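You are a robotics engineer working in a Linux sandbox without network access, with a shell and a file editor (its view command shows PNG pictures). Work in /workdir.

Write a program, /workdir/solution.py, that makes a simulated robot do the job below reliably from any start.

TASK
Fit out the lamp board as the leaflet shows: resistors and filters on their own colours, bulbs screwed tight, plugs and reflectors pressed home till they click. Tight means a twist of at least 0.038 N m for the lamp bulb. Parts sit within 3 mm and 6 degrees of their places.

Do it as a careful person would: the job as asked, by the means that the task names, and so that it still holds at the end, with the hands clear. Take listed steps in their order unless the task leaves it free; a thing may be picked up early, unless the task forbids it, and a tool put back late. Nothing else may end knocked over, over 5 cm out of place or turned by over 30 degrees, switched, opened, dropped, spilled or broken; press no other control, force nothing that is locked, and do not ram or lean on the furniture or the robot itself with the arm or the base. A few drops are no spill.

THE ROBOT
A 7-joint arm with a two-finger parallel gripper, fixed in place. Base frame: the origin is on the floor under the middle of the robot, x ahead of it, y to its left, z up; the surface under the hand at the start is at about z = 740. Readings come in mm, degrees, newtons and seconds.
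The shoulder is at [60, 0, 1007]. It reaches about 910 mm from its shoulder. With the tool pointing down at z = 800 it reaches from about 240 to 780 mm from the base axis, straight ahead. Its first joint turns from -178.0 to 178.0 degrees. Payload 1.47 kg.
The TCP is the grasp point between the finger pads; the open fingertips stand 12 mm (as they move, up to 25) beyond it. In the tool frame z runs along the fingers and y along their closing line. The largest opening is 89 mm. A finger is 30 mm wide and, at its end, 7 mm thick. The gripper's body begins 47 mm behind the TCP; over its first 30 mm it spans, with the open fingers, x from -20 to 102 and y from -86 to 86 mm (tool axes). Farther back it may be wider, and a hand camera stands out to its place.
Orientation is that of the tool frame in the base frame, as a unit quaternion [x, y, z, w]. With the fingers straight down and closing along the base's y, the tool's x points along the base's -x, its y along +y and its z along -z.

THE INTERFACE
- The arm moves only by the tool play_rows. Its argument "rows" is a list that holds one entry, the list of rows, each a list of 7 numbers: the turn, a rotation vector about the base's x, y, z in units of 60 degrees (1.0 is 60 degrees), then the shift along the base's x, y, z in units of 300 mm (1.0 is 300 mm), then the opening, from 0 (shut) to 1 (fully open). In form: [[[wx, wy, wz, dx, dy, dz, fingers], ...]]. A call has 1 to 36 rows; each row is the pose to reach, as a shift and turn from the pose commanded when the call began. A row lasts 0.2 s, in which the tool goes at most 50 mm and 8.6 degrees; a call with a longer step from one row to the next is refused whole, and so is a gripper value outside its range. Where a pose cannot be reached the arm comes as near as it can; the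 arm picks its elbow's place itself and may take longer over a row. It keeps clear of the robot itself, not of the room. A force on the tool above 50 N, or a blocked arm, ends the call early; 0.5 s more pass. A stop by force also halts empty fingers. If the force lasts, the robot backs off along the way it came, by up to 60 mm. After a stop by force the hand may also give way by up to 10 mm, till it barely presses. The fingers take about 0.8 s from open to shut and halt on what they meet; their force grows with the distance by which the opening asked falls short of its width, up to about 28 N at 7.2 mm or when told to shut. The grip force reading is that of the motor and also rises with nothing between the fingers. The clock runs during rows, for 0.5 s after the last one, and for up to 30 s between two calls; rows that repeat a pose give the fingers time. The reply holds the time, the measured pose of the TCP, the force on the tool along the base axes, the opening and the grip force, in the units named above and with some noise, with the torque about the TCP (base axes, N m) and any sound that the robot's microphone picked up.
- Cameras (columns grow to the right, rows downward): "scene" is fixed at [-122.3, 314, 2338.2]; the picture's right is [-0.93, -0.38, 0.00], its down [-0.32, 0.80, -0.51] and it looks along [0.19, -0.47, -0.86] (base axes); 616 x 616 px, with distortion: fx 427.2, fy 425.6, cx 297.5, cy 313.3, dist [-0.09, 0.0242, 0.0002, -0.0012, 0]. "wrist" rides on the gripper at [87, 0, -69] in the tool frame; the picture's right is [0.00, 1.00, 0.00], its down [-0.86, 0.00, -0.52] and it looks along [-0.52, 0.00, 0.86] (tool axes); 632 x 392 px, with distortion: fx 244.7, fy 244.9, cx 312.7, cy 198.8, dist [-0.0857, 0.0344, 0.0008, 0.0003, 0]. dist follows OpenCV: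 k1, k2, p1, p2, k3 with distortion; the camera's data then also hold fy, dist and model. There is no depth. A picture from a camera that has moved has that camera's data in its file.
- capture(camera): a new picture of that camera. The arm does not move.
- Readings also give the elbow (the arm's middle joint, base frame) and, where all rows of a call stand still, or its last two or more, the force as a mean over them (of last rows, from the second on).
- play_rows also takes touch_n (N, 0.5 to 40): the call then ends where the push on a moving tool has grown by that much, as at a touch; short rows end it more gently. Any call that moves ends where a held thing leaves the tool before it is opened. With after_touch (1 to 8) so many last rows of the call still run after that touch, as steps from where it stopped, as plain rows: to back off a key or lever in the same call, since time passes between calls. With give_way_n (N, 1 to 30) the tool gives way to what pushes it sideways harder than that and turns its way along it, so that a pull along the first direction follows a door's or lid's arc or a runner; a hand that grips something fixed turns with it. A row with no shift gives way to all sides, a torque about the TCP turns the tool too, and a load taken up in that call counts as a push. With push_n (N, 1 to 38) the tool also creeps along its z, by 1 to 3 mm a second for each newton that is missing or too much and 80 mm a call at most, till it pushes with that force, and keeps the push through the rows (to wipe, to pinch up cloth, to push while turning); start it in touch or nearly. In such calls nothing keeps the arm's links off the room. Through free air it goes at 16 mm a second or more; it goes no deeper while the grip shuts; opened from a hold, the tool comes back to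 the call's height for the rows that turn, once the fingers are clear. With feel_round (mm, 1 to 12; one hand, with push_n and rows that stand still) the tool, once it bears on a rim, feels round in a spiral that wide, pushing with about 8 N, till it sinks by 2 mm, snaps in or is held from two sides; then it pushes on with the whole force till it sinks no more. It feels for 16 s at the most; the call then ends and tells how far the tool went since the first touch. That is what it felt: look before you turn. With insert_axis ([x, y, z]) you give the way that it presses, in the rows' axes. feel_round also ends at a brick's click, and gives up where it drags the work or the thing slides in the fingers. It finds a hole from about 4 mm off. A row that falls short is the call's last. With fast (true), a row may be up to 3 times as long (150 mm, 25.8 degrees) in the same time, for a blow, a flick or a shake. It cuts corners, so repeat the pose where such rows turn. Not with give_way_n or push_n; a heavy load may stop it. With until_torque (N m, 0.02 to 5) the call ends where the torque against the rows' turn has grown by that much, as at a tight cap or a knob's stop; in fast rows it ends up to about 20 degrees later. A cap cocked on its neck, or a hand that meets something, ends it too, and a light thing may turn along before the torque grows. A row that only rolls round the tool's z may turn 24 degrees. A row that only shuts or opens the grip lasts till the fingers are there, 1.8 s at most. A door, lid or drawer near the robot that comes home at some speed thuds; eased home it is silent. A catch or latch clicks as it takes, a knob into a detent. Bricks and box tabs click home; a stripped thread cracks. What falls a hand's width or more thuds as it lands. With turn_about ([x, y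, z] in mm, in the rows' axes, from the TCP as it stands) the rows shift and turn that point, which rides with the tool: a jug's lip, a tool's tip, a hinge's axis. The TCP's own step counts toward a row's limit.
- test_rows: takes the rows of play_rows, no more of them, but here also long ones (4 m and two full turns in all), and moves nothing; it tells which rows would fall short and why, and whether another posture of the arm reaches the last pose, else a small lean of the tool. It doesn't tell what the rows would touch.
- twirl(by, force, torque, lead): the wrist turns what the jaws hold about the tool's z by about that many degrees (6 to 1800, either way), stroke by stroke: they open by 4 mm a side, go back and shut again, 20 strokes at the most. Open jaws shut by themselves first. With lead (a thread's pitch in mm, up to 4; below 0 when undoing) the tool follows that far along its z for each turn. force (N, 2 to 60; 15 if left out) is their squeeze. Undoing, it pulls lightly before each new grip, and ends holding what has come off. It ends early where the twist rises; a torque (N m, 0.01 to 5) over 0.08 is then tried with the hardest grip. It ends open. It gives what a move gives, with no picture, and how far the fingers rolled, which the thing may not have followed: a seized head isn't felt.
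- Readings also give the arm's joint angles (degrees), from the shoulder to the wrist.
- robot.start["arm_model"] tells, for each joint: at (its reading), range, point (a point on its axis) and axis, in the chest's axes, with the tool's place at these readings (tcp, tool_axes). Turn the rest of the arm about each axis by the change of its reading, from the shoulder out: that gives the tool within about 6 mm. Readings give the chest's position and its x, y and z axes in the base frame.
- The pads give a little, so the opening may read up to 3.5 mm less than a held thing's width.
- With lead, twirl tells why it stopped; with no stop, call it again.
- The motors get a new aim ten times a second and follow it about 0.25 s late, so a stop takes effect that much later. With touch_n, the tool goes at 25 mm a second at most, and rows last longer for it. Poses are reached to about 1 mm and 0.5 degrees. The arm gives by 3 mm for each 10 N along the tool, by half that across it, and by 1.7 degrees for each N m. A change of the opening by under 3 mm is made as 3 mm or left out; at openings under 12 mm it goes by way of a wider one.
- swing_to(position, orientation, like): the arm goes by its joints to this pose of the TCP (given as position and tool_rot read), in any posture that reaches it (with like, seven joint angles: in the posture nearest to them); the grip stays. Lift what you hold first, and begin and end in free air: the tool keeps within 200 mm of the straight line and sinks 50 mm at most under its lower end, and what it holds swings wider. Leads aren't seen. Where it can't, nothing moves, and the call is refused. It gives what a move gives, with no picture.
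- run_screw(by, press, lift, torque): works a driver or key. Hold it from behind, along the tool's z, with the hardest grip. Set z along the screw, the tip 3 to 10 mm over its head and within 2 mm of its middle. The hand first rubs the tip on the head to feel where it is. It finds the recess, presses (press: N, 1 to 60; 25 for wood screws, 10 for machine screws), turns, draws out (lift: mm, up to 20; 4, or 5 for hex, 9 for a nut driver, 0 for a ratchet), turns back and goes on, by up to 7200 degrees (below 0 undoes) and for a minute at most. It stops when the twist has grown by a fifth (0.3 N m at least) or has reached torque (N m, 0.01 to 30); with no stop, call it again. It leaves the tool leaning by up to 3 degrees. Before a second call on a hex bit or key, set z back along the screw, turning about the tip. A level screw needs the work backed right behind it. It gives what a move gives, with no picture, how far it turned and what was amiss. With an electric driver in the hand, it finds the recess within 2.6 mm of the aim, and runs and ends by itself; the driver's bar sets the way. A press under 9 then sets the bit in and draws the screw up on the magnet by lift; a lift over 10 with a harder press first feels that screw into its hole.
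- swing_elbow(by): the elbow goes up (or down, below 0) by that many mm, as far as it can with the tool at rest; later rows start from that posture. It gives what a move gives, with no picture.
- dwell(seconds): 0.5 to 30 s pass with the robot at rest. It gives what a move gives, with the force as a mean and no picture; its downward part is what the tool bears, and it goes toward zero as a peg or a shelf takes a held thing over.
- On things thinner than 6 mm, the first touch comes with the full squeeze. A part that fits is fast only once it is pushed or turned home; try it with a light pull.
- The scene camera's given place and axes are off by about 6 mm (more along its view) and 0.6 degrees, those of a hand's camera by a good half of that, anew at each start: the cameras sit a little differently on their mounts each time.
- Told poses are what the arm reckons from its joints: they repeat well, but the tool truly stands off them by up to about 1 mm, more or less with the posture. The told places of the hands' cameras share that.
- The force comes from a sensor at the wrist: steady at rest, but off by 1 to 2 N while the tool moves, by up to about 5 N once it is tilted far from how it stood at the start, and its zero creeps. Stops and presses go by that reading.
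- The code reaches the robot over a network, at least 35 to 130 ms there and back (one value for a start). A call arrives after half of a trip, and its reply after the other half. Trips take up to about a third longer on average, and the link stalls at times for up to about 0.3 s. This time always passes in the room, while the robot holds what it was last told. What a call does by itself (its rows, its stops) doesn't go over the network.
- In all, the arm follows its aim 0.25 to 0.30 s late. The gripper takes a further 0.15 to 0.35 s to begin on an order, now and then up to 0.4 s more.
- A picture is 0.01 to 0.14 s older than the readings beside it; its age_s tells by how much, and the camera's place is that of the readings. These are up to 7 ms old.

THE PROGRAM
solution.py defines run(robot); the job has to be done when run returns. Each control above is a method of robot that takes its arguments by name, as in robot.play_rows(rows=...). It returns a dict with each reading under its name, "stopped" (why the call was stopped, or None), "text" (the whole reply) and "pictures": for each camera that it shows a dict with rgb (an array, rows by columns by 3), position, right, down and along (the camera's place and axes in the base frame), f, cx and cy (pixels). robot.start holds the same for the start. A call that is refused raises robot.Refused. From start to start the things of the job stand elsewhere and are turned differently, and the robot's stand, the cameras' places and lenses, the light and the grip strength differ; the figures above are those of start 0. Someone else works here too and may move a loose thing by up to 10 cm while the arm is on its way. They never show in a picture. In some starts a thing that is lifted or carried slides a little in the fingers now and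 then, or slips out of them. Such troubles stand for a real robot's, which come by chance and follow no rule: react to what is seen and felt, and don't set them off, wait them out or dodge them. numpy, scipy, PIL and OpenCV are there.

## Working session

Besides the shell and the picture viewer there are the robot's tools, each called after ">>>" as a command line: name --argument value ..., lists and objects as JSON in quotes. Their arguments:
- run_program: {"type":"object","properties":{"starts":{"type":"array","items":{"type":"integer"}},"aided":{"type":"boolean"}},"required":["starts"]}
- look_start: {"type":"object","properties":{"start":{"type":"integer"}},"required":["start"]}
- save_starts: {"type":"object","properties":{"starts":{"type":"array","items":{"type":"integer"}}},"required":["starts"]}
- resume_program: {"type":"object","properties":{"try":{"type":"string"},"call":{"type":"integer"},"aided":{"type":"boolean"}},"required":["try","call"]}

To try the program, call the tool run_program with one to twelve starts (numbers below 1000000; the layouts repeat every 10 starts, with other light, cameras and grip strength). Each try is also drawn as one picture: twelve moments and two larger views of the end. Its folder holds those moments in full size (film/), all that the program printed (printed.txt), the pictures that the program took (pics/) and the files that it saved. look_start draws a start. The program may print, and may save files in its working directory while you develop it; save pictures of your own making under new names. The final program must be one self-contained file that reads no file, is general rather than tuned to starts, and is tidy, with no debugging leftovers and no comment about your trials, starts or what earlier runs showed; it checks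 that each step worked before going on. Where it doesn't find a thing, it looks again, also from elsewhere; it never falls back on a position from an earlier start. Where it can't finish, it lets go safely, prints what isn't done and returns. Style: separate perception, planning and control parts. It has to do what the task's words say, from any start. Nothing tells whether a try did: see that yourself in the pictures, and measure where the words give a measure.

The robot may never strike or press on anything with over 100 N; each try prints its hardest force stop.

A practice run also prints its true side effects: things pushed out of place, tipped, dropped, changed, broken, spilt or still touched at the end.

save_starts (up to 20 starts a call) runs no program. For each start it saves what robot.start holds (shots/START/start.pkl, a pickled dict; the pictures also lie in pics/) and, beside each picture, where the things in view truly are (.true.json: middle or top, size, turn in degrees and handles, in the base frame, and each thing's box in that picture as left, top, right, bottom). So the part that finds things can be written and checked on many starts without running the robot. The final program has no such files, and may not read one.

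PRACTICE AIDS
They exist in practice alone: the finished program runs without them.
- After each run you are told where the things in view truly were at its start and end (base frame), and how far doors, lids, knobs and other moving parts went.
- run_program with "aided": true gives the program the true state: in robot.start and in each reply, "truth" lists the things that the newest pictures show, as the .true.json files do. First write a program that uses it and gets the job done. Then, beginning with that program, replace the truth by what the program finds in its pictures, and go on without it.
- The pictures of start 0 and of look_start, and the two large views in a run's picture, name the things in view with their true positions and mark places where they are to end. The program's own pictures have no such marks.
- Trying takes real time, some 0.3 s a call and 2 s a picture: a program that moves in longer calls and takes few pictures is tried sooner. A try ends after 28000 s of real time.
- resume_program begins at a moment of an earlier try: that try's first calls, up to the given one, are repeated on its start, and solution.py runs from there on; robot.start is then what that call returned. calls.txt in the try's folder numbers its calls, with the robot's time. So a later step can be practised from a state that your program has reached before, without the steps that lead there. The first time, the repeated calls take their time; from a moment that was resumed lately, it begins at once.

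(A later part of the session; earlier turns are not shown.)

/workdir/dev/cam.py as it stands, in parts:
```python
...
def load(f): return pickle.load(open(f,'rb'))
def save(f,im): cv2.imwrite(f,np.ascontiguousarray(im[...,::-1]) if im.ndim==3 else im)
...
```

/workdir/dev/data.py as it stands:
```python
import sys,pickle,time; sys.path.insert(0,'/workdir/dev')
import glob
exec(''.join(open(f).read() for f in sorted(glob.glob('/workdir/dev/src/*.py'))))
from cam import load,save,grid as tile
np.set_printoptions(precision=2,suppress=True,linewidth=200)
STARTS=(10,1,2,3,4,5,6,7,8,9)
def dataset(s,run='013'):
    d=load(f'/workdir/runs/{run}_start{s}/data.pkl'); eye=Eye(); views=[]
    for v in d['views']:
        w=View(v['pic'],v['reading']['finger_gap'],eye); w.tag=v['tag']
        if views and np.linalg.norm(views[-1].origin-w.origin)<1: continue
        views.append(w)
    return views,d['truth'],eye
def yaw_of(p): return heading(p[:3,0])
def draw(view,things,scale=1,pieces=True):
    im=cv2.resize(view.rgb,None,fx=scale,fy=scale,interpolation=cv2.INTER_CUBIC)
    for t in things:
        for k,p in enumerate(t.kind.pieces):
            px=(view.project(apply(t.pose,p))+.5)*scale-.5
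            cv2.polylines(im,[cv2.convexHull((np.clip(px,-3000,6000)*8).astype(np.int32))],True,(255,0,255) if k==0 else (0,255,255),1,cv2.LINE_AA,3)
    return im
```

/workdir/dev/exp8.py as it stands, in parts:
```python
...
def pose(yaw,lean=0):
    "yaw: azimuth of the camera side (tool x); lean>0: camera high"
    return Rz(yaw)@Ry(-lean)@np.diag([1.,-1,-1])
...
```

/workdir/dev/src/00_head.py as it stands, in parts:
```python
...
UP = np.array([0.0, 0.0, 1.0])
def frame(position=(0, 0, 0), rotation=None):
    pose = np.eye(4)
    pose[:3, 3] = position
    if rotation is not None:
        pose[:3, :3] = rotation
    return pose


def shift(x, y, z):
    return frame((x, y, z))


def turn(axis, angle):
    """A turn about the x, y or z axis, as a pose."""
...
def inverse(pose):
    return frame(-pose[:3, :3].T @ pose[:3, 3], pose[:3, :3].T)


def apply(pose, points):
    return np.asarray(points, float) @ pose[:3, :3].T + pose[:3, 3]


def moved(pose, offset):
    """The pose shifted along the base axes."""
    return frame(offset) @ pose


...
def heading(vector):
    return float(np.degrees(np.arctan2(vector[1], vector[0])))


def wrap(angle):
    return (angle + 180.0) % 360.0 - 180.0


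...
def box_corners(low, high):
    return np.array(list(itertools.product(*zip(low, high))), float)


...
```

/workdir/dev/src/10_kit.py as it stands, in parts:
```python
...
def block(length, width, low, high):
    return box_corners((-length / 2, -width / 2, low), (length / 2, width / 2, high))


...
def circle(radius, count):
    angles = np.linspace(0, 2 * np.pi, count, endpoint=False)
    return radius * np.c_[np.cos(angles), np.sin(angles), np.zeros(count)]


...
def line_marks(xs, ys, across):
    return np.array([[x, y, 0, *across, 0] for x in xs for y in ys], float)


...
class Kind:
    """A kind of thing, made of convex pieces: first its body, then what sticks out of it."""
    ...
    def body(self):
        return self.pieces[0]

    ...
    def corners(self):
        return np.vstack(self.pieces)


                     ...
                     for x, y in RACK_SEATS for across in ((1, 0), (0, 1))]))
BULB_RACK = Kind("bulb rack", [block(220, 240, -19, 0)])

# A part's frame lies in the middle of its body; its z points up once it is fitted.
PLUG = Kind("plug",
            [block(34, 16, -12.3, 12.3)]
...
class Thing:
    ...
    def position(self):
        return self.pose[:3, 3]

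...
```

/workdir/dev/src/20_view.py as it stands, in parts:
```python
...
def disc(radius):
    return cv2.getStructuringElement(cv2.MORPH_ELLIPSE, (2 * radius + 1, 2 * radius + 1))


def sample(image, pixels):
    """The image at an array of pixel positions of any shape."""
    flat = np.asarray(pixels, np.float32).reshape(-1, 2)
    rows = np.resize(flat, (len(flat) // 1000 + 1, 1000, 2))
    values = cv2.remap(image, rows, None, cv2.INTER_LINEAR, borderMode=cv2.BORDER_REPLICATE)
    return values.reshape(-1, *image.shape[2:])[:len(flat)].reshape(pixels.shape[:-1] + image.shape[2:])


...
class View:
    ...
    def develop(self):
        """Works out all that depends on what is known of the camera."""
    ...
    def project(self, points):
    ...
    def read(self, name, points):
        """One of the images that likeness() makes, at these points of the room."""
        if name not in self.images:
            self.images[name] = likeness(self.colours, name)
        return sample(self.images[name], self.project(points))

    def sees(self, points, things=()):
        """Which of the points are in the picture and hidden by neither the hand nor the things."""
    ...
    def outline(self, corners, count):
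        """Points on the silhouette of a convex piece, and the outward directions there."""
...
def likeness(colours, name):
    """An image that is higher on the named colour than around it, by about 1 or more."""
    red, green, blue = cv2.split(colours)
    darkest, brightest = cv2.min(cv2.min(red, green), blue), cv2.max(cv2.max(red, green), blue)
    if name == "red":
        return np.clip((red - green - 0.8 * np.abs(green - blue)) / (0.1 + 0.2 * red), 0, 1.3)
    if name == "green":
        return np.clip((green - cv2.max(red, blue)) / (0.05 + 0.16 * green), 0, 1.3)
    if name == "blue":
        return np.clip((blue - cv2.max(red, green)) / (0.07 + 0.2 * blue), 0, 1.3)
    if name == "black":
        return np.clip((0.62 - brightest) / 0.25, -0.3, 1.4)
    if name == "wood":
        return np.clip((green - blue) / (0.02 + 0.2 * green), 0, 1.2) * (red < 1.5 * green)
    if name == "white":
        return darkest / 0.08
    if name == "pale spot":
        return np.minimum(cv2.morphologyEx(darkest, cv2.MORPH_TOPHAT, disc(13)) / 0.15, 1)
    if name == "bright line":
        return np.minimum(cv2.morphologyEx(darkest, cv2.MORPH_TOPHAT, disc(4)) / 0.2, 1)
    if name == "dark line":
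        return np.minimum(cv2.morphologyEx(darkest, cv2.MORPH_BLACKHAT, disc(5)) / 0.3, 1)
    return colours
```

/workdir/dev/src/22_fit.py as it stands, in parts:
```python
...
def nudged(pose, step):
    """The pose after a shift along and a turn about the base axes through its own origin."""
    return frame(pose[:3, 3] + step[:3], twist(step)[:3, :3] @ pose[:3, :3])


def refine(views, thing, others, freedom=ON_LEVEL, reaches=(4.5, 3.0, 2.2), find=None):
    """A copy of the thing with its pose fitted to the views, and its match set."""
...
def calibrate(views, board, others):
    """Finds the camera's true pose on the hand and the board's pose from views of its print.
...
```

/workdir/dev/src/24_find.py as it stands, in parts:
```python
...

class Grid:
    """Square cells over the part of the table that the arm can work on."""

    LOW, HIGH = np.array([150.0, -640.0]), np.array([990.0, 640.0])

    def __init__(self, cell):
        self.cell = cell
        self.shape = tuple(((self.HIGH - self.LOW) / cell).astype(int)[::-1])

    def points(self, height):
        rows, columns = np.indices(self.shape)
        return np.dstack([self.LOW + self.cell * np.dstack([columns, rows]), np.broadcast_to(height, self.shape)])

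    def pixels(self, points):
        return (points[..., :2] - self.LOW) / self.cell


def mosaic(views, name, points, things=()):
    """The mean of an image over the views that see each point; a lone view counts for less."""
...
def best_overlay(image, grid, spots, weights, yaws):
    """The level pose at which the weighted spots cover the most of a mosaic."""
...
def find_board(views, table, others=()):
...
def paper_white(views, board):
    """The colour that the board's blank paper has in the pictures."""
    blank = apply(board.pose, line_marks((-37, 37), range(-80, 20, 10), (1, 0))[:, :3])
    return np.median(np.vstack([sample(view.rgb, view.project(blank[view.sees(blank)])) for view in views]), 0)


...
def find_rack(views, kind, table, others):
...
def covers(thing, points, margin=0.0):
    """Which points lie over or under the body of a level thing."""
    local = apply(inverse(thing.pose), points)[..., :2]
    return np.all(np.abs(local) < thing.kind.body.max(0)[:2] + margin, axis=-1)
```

View /workdir/dev/a.png

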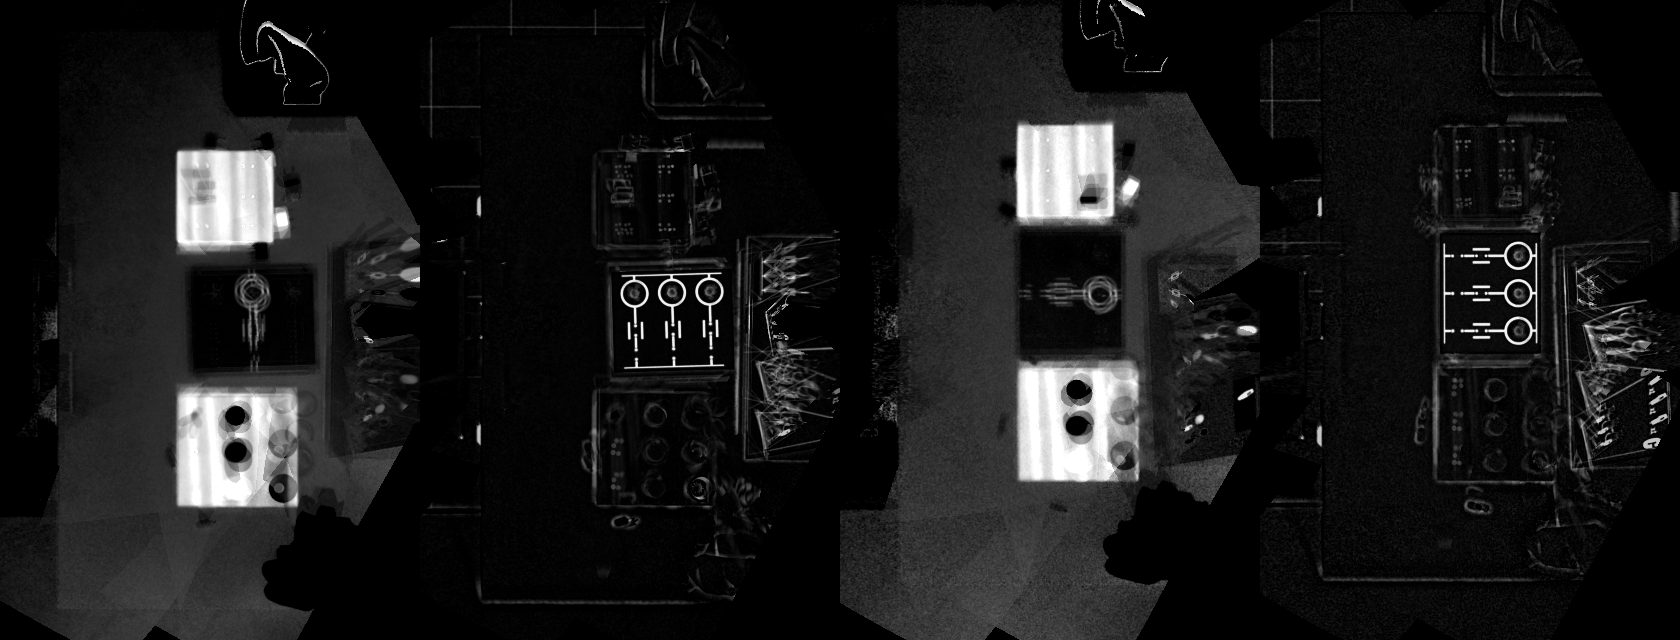

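```bash
cd /workdir/dev; python3 - <<'E'
s=open('src/20_view.py').read()
s=s.replace("* (red < 1.5 * green)","* (red < 1.5 * green) * (red > green)")
open('src/20_view.py','w').write(s)
s=open('src/24_find.py').read()
s+='''

def find_racks(views, table, board):
    """The plug rack and the bulb rack."""
    pairs = []
    for kinds in itertools.permutations((PLUG_RACK, BULB_RACK)):
        first = find_rack(views, kinds[0], table, [board])
        pairs.append({rack.kind: rack for rack in (first, find_rack(views, kinds[1], table, [board, first]))})
    best = max(pairs, key=lambda pair: sum(rack.match for rack in pair.values()))
    return best[PLUG_RACK], best[BULB_RACK]


def floor_height(points, table, furniture):
    """The height of the top that a thing at each of these points would lie on."""
    heights = np.full(points.shape[:-1], table)
    for thing in furniture:
        heights[covers(thing, points)] = thing.position[2]
    return heights


def peaks(image, points, least, count):
    """The points under the highest local maxima of a mosaic."""
    found = (image >= cv2.dilate(image, disc(4))) & (image > least)
    return points[found][np.argsort(-image[found])[:count]]


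def resting_poses(kind, spot):
    """The poses in which a part may lie at a spot on a top, grouped by the side that is down."""
    for about_x, about_y, height in kind.rests:
        span = 1 if kind.round and about_x != 90 else 180 if kind is PLUG else 360
        yield [shift(*spot + height * UP) @ turn("z", yaw) @ turn("x", about_x) @ turn("y", about_y)
               for yaw in range(0, span, 15)]


def best_shift(views, thing, others):
    """The level shift that best lays the thing's silhouette on edges, and how well it does."""
    shifts = line_marks(np.arange(-12, 13, 2), np.arange(-12, 13, 2), (1, 0))[:, :3]
    total, count = np.zeros(len(shifts)), 8
    for view in views:
        points, normals = view.outline(apply(thing.pose, thing.kind.body), 28)
        shown = view.sees(points, others)
        points, normals = points[shown] + shifts[:, None], 1.8 * normals[shown]
        falls = view.read(thing.colour, points - normals) - view.read(thing.colour, points + normals)
        total += np.clip(falls, -0.5, 0.9).sum(1)
        count += shown.sum()
    return total.max() / count, shifts[total.argmax()]


def tail_evidence(views, thing, others):
    """How much the pictures show of edges along a part's pins or screw."""
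    total, count = 0.0, 8
    for view, piece in itertools.product(views, thing.kind.pieces[1:]):
        points, normals = view.outline(apply(thing.pose, piece), 24)
        shown = view.sees(points, [*others, thing.at(thing.pose)][:-1]) & (np.abs(normals @ thing.pose[:3, 2]) < 0.4)
        shown &= ~hidden_by_body(view, thing, points)
        points, normals = points[shown], 1.3 * normals[shown]
        total += np.minimum(np.abs(view.read("white", points - normals) - view.read("white", points + normals)), 1.5).sum()
        count += shown.sum()
    return total / count


def hidden_by_body(view, thing, points):
    hull = cv2.convexHull(view.project(apply(thing.pose, thing.kind.body)).astype(np.float32))
    return np.array([cv2.pointPolygonTest(hull, tuple(map(float, pixel)), True) > -2 for pixel in view.project(points)])


def fit_part(views, kind, colour, spot, others):
    """The best pose of a part that lies near a spot on a top."""
    others = [other for other in others if np.linalg.norm(other.position - spot) < 260]
    views = sorted((view for view in views if view.sees(np.array([spot + 14 * UP]), others)[0]),
                   key=lambda view: np.linalg.norm(view.origin - spot))[:4]
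    if not views:
        return Thing(kind, colour, frame(spot), 0.0)
    fits = []
    for poses in resting_poses(kind, spot):
        tries = [best_shift(views, Thing(kind, colour, pose), others) for pose in poses]
        best = max(range(len(poses)), key=lambda k: tries[k][0])
        fits.append(refine(views, Thing(kind, colour, moved(poses[best], tries[best][1])), others))
    best = max(fits, key=lambda fit: fit.match)
    if kind in (PLUG, BULB) and abs(best.tilt - 90) < 1:
        flipped = best.at(best.pose @ turn("x", 180) if kind is PLUG else nudged(best.pose, np.array([0, 0, 0, 0, 0, 180.0])))
        flipped.match = best.match
        best.ev = sorted([tail_evidence(views, t, others) for t in (best, flipped)])
        best = max((best, flipped), key=lambda thing: tail_evidence(views, thing, others))
        best.ev = sorted([tail_evidence(views, t, others) for t in (fits[np.argmax([f.match for f in fits])], flipped)])
    best.all = [f.match for f in fits]
    return best


def find_parts(views, kind, colour, table, furniture, others):
    """Fits of a part at the places where the views show its colour, the best one first."""
    grid = Grid(3.0)
    floor = grid.points(floor_height(grid.points(0), table, furniture))
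    if kind is REFLECTOR:
        rims = mosaic(views, "bright line", floor + 52 * UP)
        kernel = np.zeros((21, 21), np.float32)
        cv2.circle(kernel, (10, 10), 7, 1.0)
        image = cv2.filter2D(rims, -1, kernel / kernel.sum())
    else:
        image = mosaic(views, "pale spot" if kind is BULB else colour, floor + 11 * UP, furniture)
        image = cv2.GaussianBlur(np.clip(image, 0, 1), (0, 0), 4.0 if kind is FILTER else 1.6)
    for other in others:
        image[np.linalg.norm((floor - other.position)[..., :2], axis=-1) < 16] = 0
    spots = peaks(image, floor, 0.15, 12)
    if kind is REFLECTOR:
        fits = [refine(views, Thing(kind, colour, shift(*spot + 26 * UP)), furniture) for spot in spots]
    else:
        fits = [fit_part(views, kind, colour, spot, furniture + others) for spot in spots]
    for k,(f,sp) in enumerate(zip(fits,spots)): f.rank=k; f.peak=float(sample(image,grid.pixels(sp[None]))[0])
    return sorted(fits, key=lambda fit: -fit.match)
'''
open('src/24_find.py','w').write(s)
E
cat > p3.py <<'E'
from data import *
def setup(s):
    views,truth,eye=dataset(s)
    sv=[v for v in views if v.tag=='survey']; bv=[v for v in views if v.tag=='board']
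    b=find_board(sv,740.); eye.white=paper_white(sv+bv,b); calibrate(sv+bv,b,[])
    for v in views: v.develop()
    pr,br=find_racks(sv+bv,740.,b)
    return views,truth,sv,bv,[b,pr,br]
NAMES={REFLECTOR:lambda c:'reflector tube',FILTER:lambda c:c+' filter',BULB:lambda c:'lamp bulb',PLUG:lambda c:'link plug' if c=='black' else c+' resistor plug'}
if __name__=='__main__':
  for s in (list(map(int,sys.argv[1:])) or STARTS):
    views,truth,sv,bv,fur=setup(s); known=[]; print('==',s)
    for kind,colour,n in [(REFLECTOR,'white',3)]+[(FILTER,c,1) for c in COLOURS]+[(PLUG,c,1) for c in COLOURS]+[(PLUG,'black',3),(BULB,'white',3)]:
        t0=time.time(); fits=find_parts(sv+bv,kind,colour,740.,fur,known); known+=fits[:n]; out=[]
        for f in fits[:n+1]:
            r=min((t for t in truth if t['name']==NAMES[kind](colour)),key=lambda t:np.linalg.norm(f.position[:2]-t['centre'][:2]))
            c=apply(f.pose,(kind.corners.min(0)+kind.corners.max(0))/2); e=np.linalg.norm(c-r['centre'])
            ye=wrap(heading(-f.pose[:3,2])-r['yaw']) if abs(f.tilt-90)<1 else 0
            out.append(f"m{f.match:.2f} r{f.rank} p{f.peak:.2f} "+(f"e{e:.1f} y{ye:.0f} t{f.tilt:.0f}/{r['tilt']}" if e<25 else f'FALSE{f.position[:2].round()}'))
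        print(f'{colour[:3]} {kind.name[:4]} {time.time()-t0:.1f}s',' | '.join(out))
E
python3 p3.py 10 1 2 3
```

```text
== 10
whi refl 0.3s m0.66 r0 p0.54 e0.5 y0 t0/0 | m0.56 r1 p0.47 e0.4 y0 t0/0 | m0.50 r3 p0.35 e0.8 y0 t0/0 | m0.20 r4 p0.35 FALSE[ 812. -202.]
red filt 1.2s m0.64 r0 p0.89 e1.0 y0 t0/0 | m0.57 r7 p0.22 FALSE[ 902. -354.]
gre filt 1.1s m0.48 r0 p0.86 e0.9 y0 t0/0 | m0.34 r1 p0.68 FALSE[ 708. -356.]
blu filt 1.2s m0.41 r2 p0.86 e1.8 y0 t180/0 | m0.37 r5 p0.70 FALSE[ 485. -388.]
red plug 1.0s m0.50 r5 p0.61 FALSE[ 902. -352.] | m0.42 r0 p1.00 e0.6 y2 t90/90
gre plug 1.4s m0.66 r0 p0.99 e1.3 y13 t90/90 | m0.29 r5 p0.41 FALSE[ 873. -387.]
blu plug 1.1s m0.68 r0 p1.00 e1.7 y-2 t90/90 | m0.30 r5 p0.89 FALSE[763. 308.]
bla plug 0.9s m0.38 r5 p1.00 FALSE[242. -22.] | m0.38 r8 p1.00 FALSE[242. -22.] | m0.38 r7 p1.00 FALSE[242. -22.] | m0.38 r6 p1.00 FALSE[242. -22.]
whi bulb 1.8s m0.68 r1 p0.89 e10.3 y-180 t90/90 | m0.45 r10 p0.85 FALSE[833. -94.] | m0.43 r6 p0.86 FALSE[ 806. -203.] | m0.41 r4 p0.87 FALSE[ 908. -311.]
== 1
whi refl 0.3s m0.76 r0 p0.60 e1.6 y0 t0/0 | m0.71 r4 p0.44 e1.8 y0 t0/0 | m0.54 r1 p0.53 e1.9 y0 t0/0 | m0.22 r3 p0.44 FALSE[816.  74.]
red filt 1.2s m0.69 r0 p0.89 e1.8 y0 t0/0 | m0.28 r7 p0.27 FALSE[645.  10.]
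gre filt 1.2s m0.63 r0 p0.87 e1.9 y0 t0/0 | m0.41 r8 p0.20 FALSE[948.  97.]
blu filt 1.2s m0.58 r4 p0.63 FALSE[ 526. -400.] | m0.57 r5 p0.32 FALSE[886. -56.]
red plug 1.2s m0.71 r0 p1.00 e1.4 y-0 t90/90 | m0.28 r8 p0.38 FALSE[ 782. -520.]
gre plug 1.2s m0.50 r0 p1.00 e3.3 y7 t90/90 | m0.44 r4 p0.66 FALSE[1017.  -20.]
blu plug 1.2s m0.60 r10 p0.83 FALSE[890. -53.] | m0.37 r9 p0.84 FALSE[691. 451.]
bla plug 0.8s m0.39 r8 p1.00 FALSE[243.  21.] | m0.39 r0 p1.00 FALSE[243. -25.] | m0.39 r1 p1.00 FALSE[243. -25.] | m0.39 r3 p1.00 FALSE[243. -25.]
whi bulb 1.8s m0.43 r7 p0.86 FALSE[970.   3.] | m0.42 r1 p0.89 FALSE[781. 188.] | m0.41 r3 p0.86 FALSE[882.   4.] | m0.40 r10 p0.86 FALSE[939.   5.]
== 2
whi refl 0.3s m0.57 r2 p0.48 e1.3 y0 t0/0 | m0.57 r0 p0.57 e1.3 y0 t0/0 | m0.51 r1 p0.54 e1.2 y0 t0/0 | m0.27 r5 p0.41 FALSE[819.  90.]
red filt 1.3s m0.67 r0 p0.91 e1.3 y0 t0/0 | m0.34 r2 p0.54 FALSE[970. -66.]
gre filt 1.1s m0.60 r0 p0.87 e0.8 y0 t0/0 | m0.50 r2 p0.56 FALSE[ 969. -107.]
blu filt 1.2s m0.55 r0 p0.88 e1.2 y0 t0/0 | m0.49 r6 p0.30 FALSE[1004.    3.]
red plug 1.1s m0.54 r0 p0.99 e1.5 y0 t0/0 | m0.49 r3 p0.87 FALSE[984. -64.]
gre plug 1.3s m0.53 r0 p0.99 e2.0 y0 t90/90 | m0.51 r2 p0.93 FALSE[ 985. -108.]
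blu plug 1.0s m0.69 r0 p0.99 e1.5 y-0 t90/90 | m0.41 r8 p0.81 FALSE[1004.    9.]
bla plug 0.8s m0.40 r6 p1.00 FALSE[243.  23.] | m0.40 r7 p1.00 FALSE[243.  23.] | m0.39 r2 p1.00 FALSE[243. -23.] | m0.36 r3 p1.00 FALSE[238. -33.]
whi bulb 1.7s m0.40 r3 p0.88 FALSE[816. 160.] | m0.38 r8 p0.86 FALSE[933. -32.] | m0.38 r1 p0.89 FALSE[850. 207.] | m0.37 r0 p0.89 FALSE[814. 216.]
== 3
whi refl 0.3s m0.65 r0 p0.62 e1.0 y0 t0/0 | m0.54 r1 p0.60 e0.9 y0 t0/0 | m0.53 r6 p0.38 e0.8 y0 t0/0 | m0.27 r5 p0.40 FALSE[ 925. -184.]
red filt 1.4s m0.66 r0 p0.89 e0.9 y0 t0/0 | m0.36 r1 p0.74 FALSE[ 733. -252.]
gre filt 1.3s m0.66 r0 p0.85 e1.3 y0 t0/0 | m0.57 r4 p0.37 FALSE[981. -24.]
blu filt 1.4s m0.45 r0 p0.85 e1.3 y0 t0/0 | m0.37 r1 p0.83 FALSE[758. 409.]
red plug 1.5s m0.58 r0 p1.00 e2.1 y2 t90/90 | m0.35 r3 p0.69 FALSE[1007.   78.]
gre plug 1.2s m0.55 r7 p0.73 FALSE[989. -23.] | m0.51 r6 p0.74 FALSE[991.  46.]
blu plug 1.0s m0.42 r0 p0.99 e2.3 y0 t0/0 | m0.36 r1 p0.98 FALSE[ 888. -236.]
bla plug 0.9s m0.06 r4 p1.00 FALSE[203. 124.] | m0.06 r6 p1.00 FALSE[203. 124.] | m0.06 r3 p1.00 FALSE[203. 124.] | m0.06 r5 p1.00 FALSE[203. 124.]
whi bulb 2.1s m0.51 r10 p0.86 FALSE[864. -65.] | m0.49 r1 p0.92 FALSE[ 799. -222.] | m0.45 r0 p0.92 FALSE[ 799. -251.] | m0.43 r7 p0.87 FALSE[ 969. -171.]
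```

```bash
cd /workdir/dev; cat > p4.py <<'E'
from p3 import *
import json
for s in range(10):
    for c in ('scene','wrist'):
        for t in json.load(open(f'/workdir/shots/{s}/pics/000_{c}.true.json'))['things']:
            if c=='scene' and ('leaflet' in t['name'] or 'tub' == t['name'][-3:]): print(s,{k:v for k,v in t.items() if k!='box'})
ims=[]
for s in (10,1,2,3,4,5,6,7,8,9):
    views,truth,sv,bv,fur=setup(s)
    for t in truth:
        if 'leaflet' in t['name']: print(s,t)
    g=Grid(2.); im=(np.clip(mosaic(sv+bv,'dark line',g.points(740.),fur)*1.5,0,1)*255).astype(np.uint8); ims.append(im[40:600,240:])
save('a.png',tile(ims,10))
E
python3 p4.py
```

```text
1 {'name': 'lamp board leaflet', 'centre': [872.0, 59.0, 873.0], 'size': [420.0, 193.0, 265.0], 'yaw': -86.0, 'tilt': 0, 'foot_top_z': [740.0, 1005.0]}
2 {'name': 'lamp board leaflet', 'centre': [881.0, 65.0, 873.0], 'size': [420.0, 193.0, 265.0], 'yaw': -91.0, 'tilt': 0, 'foot_top_z': [740.0, 1005.0]}
3 {'name': 'lamp board leaflet', 'centre': [884.0, -87.0, 873.0], 'size': [420.0, 193.0, 265.0], 'yaw': -91.0, 'tilt': 0, 'foot_top_z': [740.0, 1005.0]}
5 {'name': 'lamp board leaflet', 'centre': [874.0, -136.0, 873.0], 'size': [420.0, 193.0, 265.0], 'yaw': -87.0, 'tilt': 0, 'foot_top_z': [740.0, 1005.0]}
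7 {'name': 'lamp board leaflet', 'centre': [914.0, -101.0, 873.0], 'size': [420.0, 193.0, 265.0], 'yaw': -89.0, 'tilt': 0, 'foot_top_z': [740.0, 1005.0]}
8 {'name': 'lamp board leaflet', 'centre': [871.0, 81.0, 873.0], 'size': [420.0, 193.0, 265.0], 'yaw': -92.0, 'tilt': 0, 'foot_top_z': [740.0, 1005.0]}
9 {'name': 'lamp board leaflet', 'centre': [896.0, 100.0, 873.0], 'size': [420.0, 193.0, 265.0], 'yaw': -92.0, 'tilt': 0, 'foot_top_z': [740.0, 1005.0]}
```

View /workdir/dev/a.png

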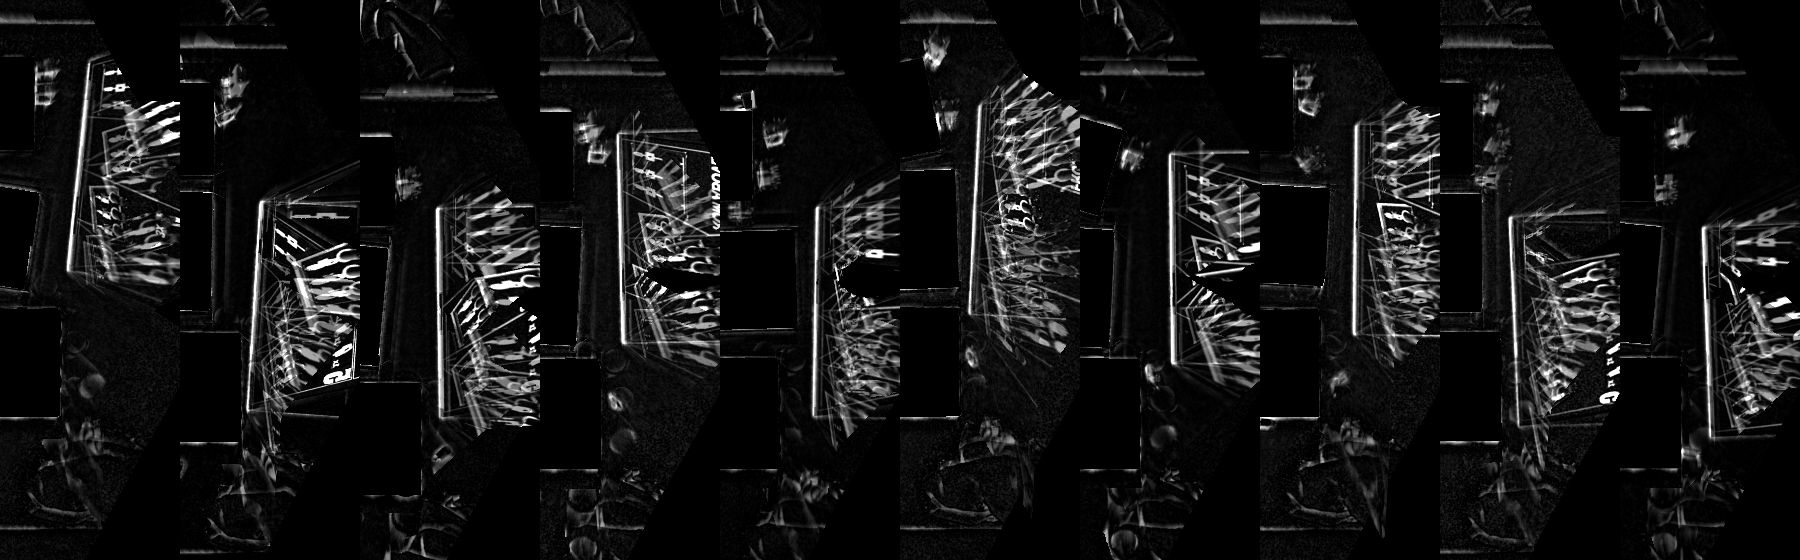

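```bash
cd /workdir/dev
python3 - <<'E'
s=open('src/10_kit.py').read()
s=s.replace('''BULB_RACK = Kind("bulb rack", [block(220, 240, -19, 0)])
''','''BULB_RACK = Kind("bulb rack", [block(220, 240, -19, 0)])
# The leaflet leans back along x from its foot; it is modelled as a flight of steps.
LEAFLET = Kind("leaflet", [box_corners((x, -212, 0), (195, 212, 22.5 + 2 * x)) for x in range(0, 122, 11)])
''')
open('src/10_kit.py','w').write(s)
s=open('src/24_find.py').read()
s=s.replace('''def floor_height(''','''def find_leaflet(views, table, others):
    """The leaflet, from the straight line of its foot, which has print behind it."""
    grid = Grid(3.0)
    lines = cv2.GaussianBlur(mosaic(views, "dark line", grid.points(table), others), (0, 0), 0.7)
    spots = line_marks((0, -8, 40, 60, 80), np.arange(-208, 209, 4), (1, 0))[:, :3]
    weights = np.repeat([1, -1, 0.15, 0.15, 0.15], len(spots) // 5)
    pose = best_overlay(lines, grid, spots, weights, np.arange(-45, 45.5, 1.0))
    return Thing(LEAFLET, "white", moved(pose, table * UP))


def floor_height(''')
open('src/24_find.py','w').write(s)
E
cat > p4.py <<'E'
from p3 import *
ims=[]
for s in (10,1,2,3,4,5,6,7,8,9):
    views,truth,sv,bv,fur=setup(s); t0=time.time()
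    lf=find_leaflet(sv+bv,740.,fur); print(s,apply(lf.pose,[96.5,0,0]),yaw_of(lf.pose)-90,time.time()-t0)
    if s in (1,6,8):
        v=sv[3] if s!=6 else sv[2]; ims.append(draw(v,[lf]))
        c=cv2.GaussianBlur(v.colours,(0,0),1.5); r,g,b=cv2.split(c)
        ims.append(np.clip(np.dstack([128+700*np.log(r/g),255*g,128+700*np.log(b/g)]),0,255).astype(np.uint8))
        v=sv[1] if s!=6 else sv[4]; c=cv2.GaussianBlur(v.colours,(0,0),1.5); r,g,b=cv2.split(c)
        ims.append(np.clip(np.dstack([128+700*np.log(r/g),255*g,128+700*np.log(b/g)]),0,255).astype(np.uint8))
    out=[]
    for P in ((430,0,740),(430,-450,740),(400,480,740),(650,520,740),(800,-330,740),(700,570,830),(680,{10:-505,1:-455,2:-355,3:-405,4:-405,5:-505,6:-405,7:-505,8:-455,9:-405}[s],780)):
        c=mosaic(sv,'colours',np.array([P],float))if 0 else np.mean([sample(cv2.GaussianBlur(v.colours,(0,0),2),v.project(np.array([P],float)))[0] for v in sv if v.sees(np.array([P],float))[0]] or [[1,1,1]],0)
        out.append(f'{c[1]:.2f} {np.log(c[0]/c[1]):+.2f} {np.log(c[2]/c[1]):+.2f}')
    print('   ',' | '.join(out))
save('a.png',tile(ims,3))
E
python3 p4.py
```

```text
10 [ 881.97 -218.91  740.  ] -84.0 0.7531535625457764
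    0.77 +0.01 -0.04 | 0.85 +0.00 -0.01 | 0.55 -0.01 -0.05 | 0.68 -0.12 -0.05 | 0.70 +0.02 -0.01 | 0.76 -0.12 -0.05 | 0.49 -0.01 +0.04
1 [873.26  56.73 740.  ] -86.0 0.7824363708496094
    0.93 +0.02 -0.03 | 0.85 +0.01 -0.02 | 0.66 +0.00 -0.05 | 0.72 +0.01 -0.06 | 0.94 +0.02 -0.05 | 0.79 -0.12 -0.05 | 0.48 -0.02 +0.03
2 [882.49  60.32 740.  ] -91.0 0.7929990291595459
    0.98 +0.02 -0.03 | 0.89 +0.01 -0.00 | 0.79 +0.01 -0.05 | 0.75 +0.02 -0.06 | 0.87 +0.03 -0.05 | 0.62 -0.11 -0.07 | 0.66 +0.04 -0.04
3 [885.49 -86.68 740.  ] -91.0 0.7858970165252686
    0.85 +0.03 -0.04 | 0.83 +0.01 -0.02 | 0.73 +0.01 -0.05 | 0.77 +0.02 -0.05 | 0.91 +0.03 -0.04 | 0.75 -0.11 -0.05 | 0.50 -0.01 +0.01
4 [915.49  63.68 740.  ] -89.0 0.7836034297943115
    0.82 +0.02 -0.04 | 0.77 -0.00 -0.01 | 0.72 +0.00 -0.05 | 0.70 +0.02 -0.06 | 0.90 +0.02 -0.04 | 0.69 -0.12 -0.05 | 0.44 -0.01 +0.01
5 [ 873.37 -124.95  740.  ] -87.0 0.7678079605102539
    0.76 +0.01 -0.04 | 0.82 +0.00 -0.01 | 0.54 -0.03 -0.05 | 0.68 -0.13 -0.05 | 0.84 +0.01 -0.00 | 0.71 -0.12 -0.06 | 0.47 -0.02 +0.03
6 [906.49 -44.68 740.  ] -91.0 0.7967069149017334
    0.80 +0.02 -0.04 | 0.85 +0.01 -0.02 | 0.80 +0.01 -0.06 | 0.76 +0.02 -0.06 | 0.97 +0.03 -0.05 | 0.72 -0.12 -0.06 | 0.52 -0.00 +0.01
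7 [ 915.49 -101.32  740.  ] -89.0 0.7642567157745361
    0.85 +0.02 -0.03 | 0.90 -0.01 +0.00 | 0.57 -0.01 -0.05 | 0.76 -0.12 -0.05 | 1.02 +0.01 -0.04 | 0.75 -0.13 -0.05 | 0.55 -0.02 +0.03
8 [873.44  76.63 740.  ] -92.0 0.7633309364318848
    0.82 +0.02 -0.04 | 0.92 +0.02 -0.03 | 0.75 +0.01 -0.06 | 0.62 +0.01 -0.07 | 0.93 +0.02 -0.05 | 0.73 -0.12 -0.06 | 0.47 -0.01 +0.03
9 [897.44  82.63 740.  ] -92.0 0.7748587131500244
    0.67 +0.02 -0.03 | 0.86 +0.00 -0.01 | 0.72 +0.00 -0.05 | 0.68 +0.02 -0.06 | 0.89 +0.02 -0.04 | 0.68 -0.12 -0.05 | 0.45 -0.01 +0.01
```

View /workdir/dev/a.png

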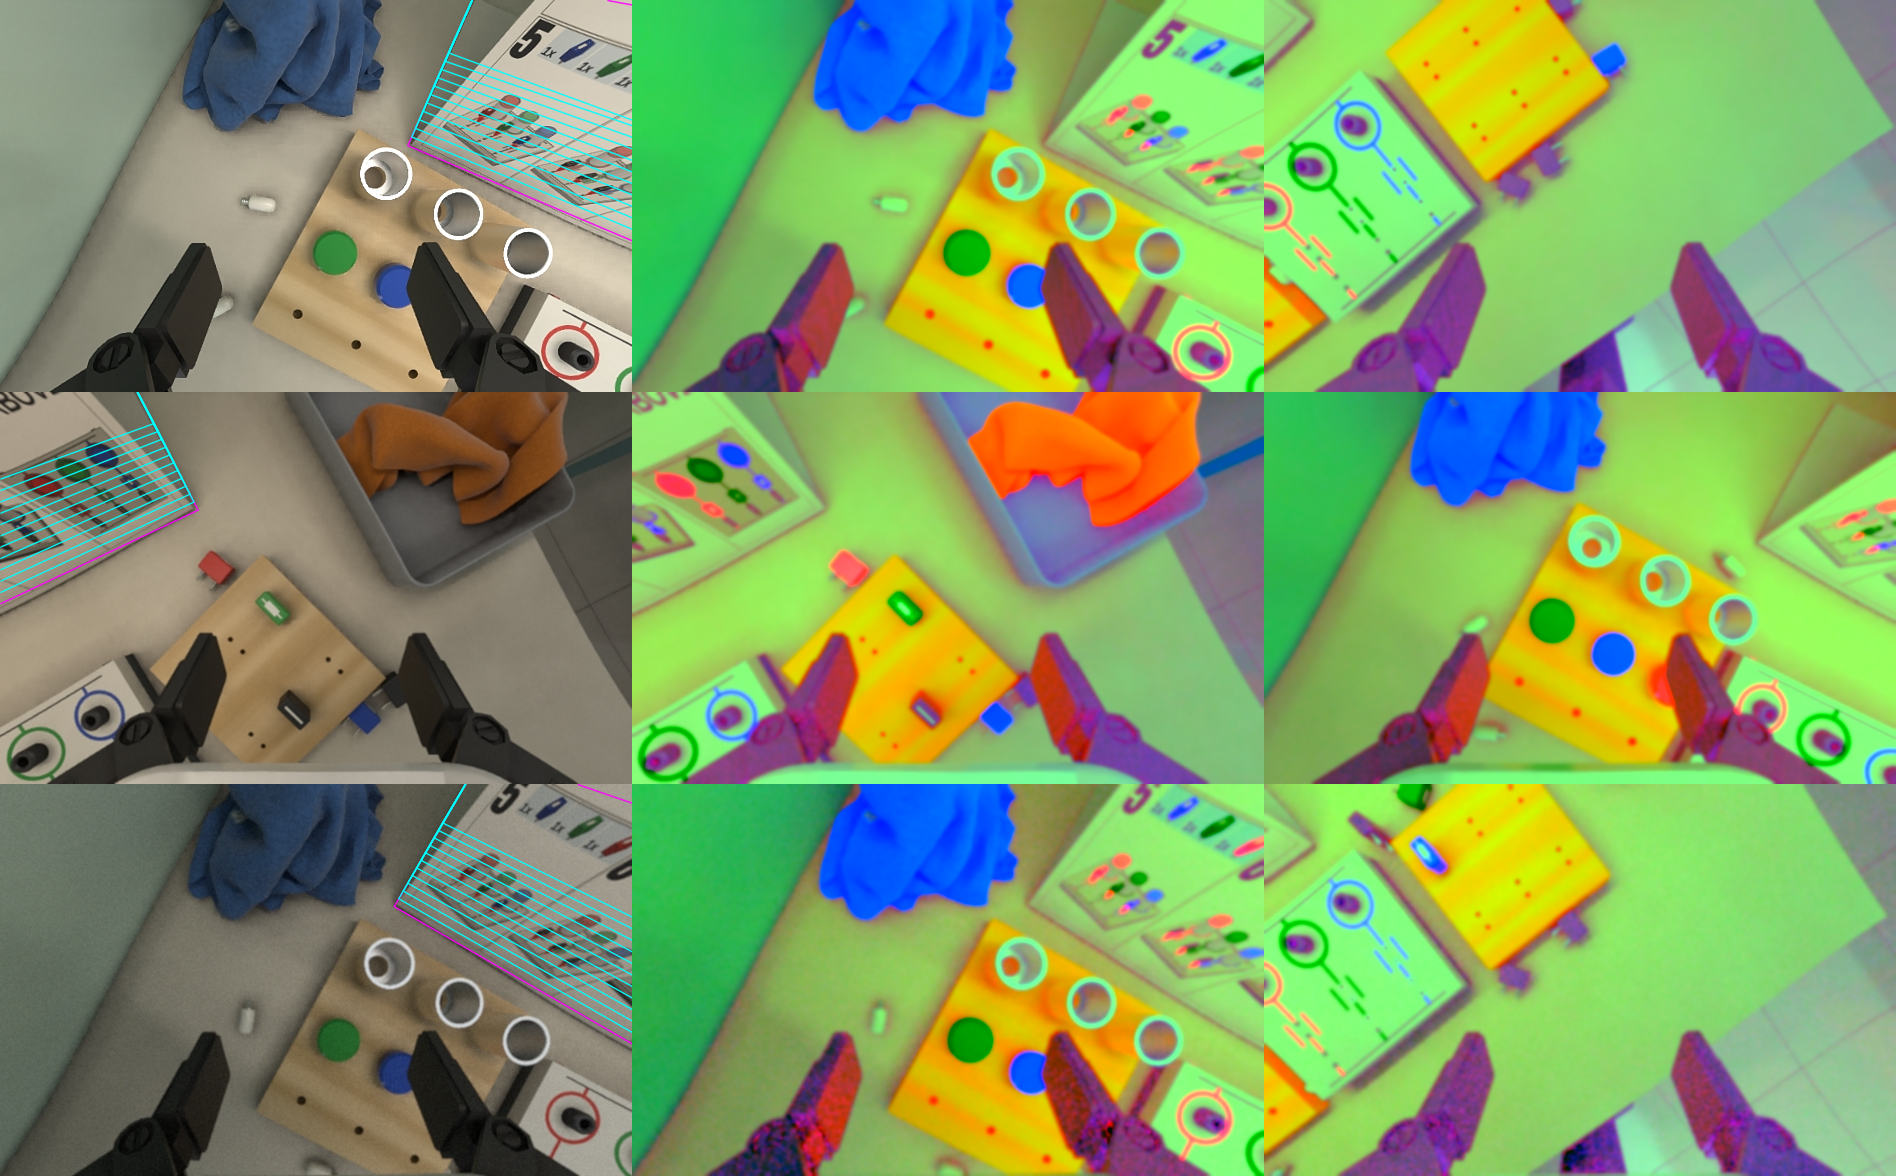

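```bash
cd /workdir/dev; python3 - <<'E'
s=open('src/10_kit.py').read()
s=s.replace("box_corners((x, -212, 0), (195, 212, 22.5 + 2 * x))","box_corners((x, -225, 0), (195, 225, 22.5 + 2 * x))")
open('src/10_kit.py','w').write(s)
s=open('src/20_view.py').read()
s=s.replace('''    return colours
''','''    red, green, blue = cv2.split(cv2.GaussianBlur(colours, (0, 0), 2.0))
    grey = (green < 0.64) & (blue > 0.985 * green)
    return (grey | (np.abs(red / green - 1.015) > 0.075) | (blue > 1.04 * green)).astype(np.float32)
''')
s=s.replace('''than around it, by about 1 or more."""''','''than around it, by about 1 or more.

    The name "foreign" marks all that has not the colour of the table.
    """''')
open('src/20_view.py','w').write(s)
s=open('src/24_find.py').read()
s=s.replace('''    local = apply(inverse(thing.pose), points)[..., :2]
    return np.all(np.abs(local) < thing.kind.body.max(0)[:2] + margin, axis=-1)''','''    local, body = apply(inverse(thing.pose), points)[..., :2], thing.kind.body[:, :2]
    return np.all((local > body.min(0) - margin) & (local < body.max(0) + margin), axis=-1)''')
s=s.replace('''def floor_height(''','''def find_clutter(views, table, furniture):
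    """A map of how high all else on and round the table may stand, from its outlines."""
    grid = Grid(CLUTTER_CELL)
    points, heights = grid.points(table), np.zeros(grid.shape, np.uint8)
    standing = ~np.any([covers(thing, points, 12.0) for thing in furniture], axis=0)
    for level in range(0, 260, 20):
        column = points[standing] + level * UP
        votes = np.zeros(len(column))
        for view in views:
            foreign = (view.read("foreign", column) > 0.5) & view.sees(view.origin + 4 * (column - view.origin), furniture)
            votes += view.sees(column, furniture) * np.where(foreign, 1, -2)
        standing[standing] = votes >= 0
        if level == 0:
            standing = cv2.morphologyEx(standing.astype(np.uint8), cv2.MORPH_OPEN, disc(5)) > 0
        heights[standing] = min(level + 20, 255)
    return heights


def floor_height(''')
s=s.replace('''class Grid:''','''CLUTTER_CELL = 5.0


class Grid:''')
open('src/24_find.py','w').write(s)
E
cat > p4.py <<'E'
from p3 import *
ims=[]
for s in (10,1,2,3,4,5,6,7,8,9):
    views,truth,sv,bv,fur=setup(s); t0=time.time()
    h=find_clutter(sv+bv,740.,fur); print(s,time.time()-t0,end=' ')
    im=cv2.applyColorMap(h,cv2.COLORMAP_JET)[...,::-1].copy(); im[h==0]=30
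    g=Grid(5.); lf=find_leaflet(sv+bv,740.,fur)
    for t in fur+[lf]: im[covers(t,g.points(740.))]=160
    for t in truth:
        if 'plug'==t['name'][-4:] or t['name']=='lamp bulb': cv2.circle(im,tuple(g.pixels(np.array(t['centre'])).astype(int)),2,(255,255,255),-1)
    ims.append(cv2.resize(im,None,fx=2,fy=2,interpolation=0))
    if s in (1,2,8):
        vs=[v for v in views]; out=[]
        for a in range(16,40,2):
            P=line_marks(np.arange(20,200,3),np.arange(-190,190,3),(1,0))[:,:3]; P=apply(lf.pose@turn('y',a-90),P)
            R=np.array([np.where(v.sees(P),v.read('white',P),np.nan) for v in vs]); ok=np.isfinite(R).sum(0)>1
            out.append((a,round(float(np.nanstd(R[:,ok],0).mean()),2)))
        print(out)
save('a.png',tile(ims,5))
E
python3 p4.py
```

```text
10 2.577793598175049 1 2.5307140350341797 [(16, 1.14), (18, 1.1), (20, 1.04), (22, 0.92), (24, 0.82), (26, 0.73), (28, 0.83), (30, 1.0), (32, 1.11), (34, 1.2), (36, 1.25), (38, 1.29)]
2 2.5177254676818848 [(16, 1.24), (18, 1.2), (20, 1.1), (22, 0.98), (24, 0.78), (26, 0.54), (28, 0.52), (30, 0.86), (32, 1.09), (34, 1.22), (36, 1.3), (38, 1.39)]
3 2.222416639328003 4 2.4822793006896973 5 2.661851167678833 6 2.3660809993743896 7 2.4333789348602295 8 2.1439003944396973 [(16, 1.11), (18, 1.02), (20, 0.93), (22, 0.84), (24, 0.7), (26, 0.56), (28, 0.59), (30, 0.81), (32, 0.98), (34, 1.1), (36, 1.17), (38, 1.22)]
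9 2.4186201095581055 
```

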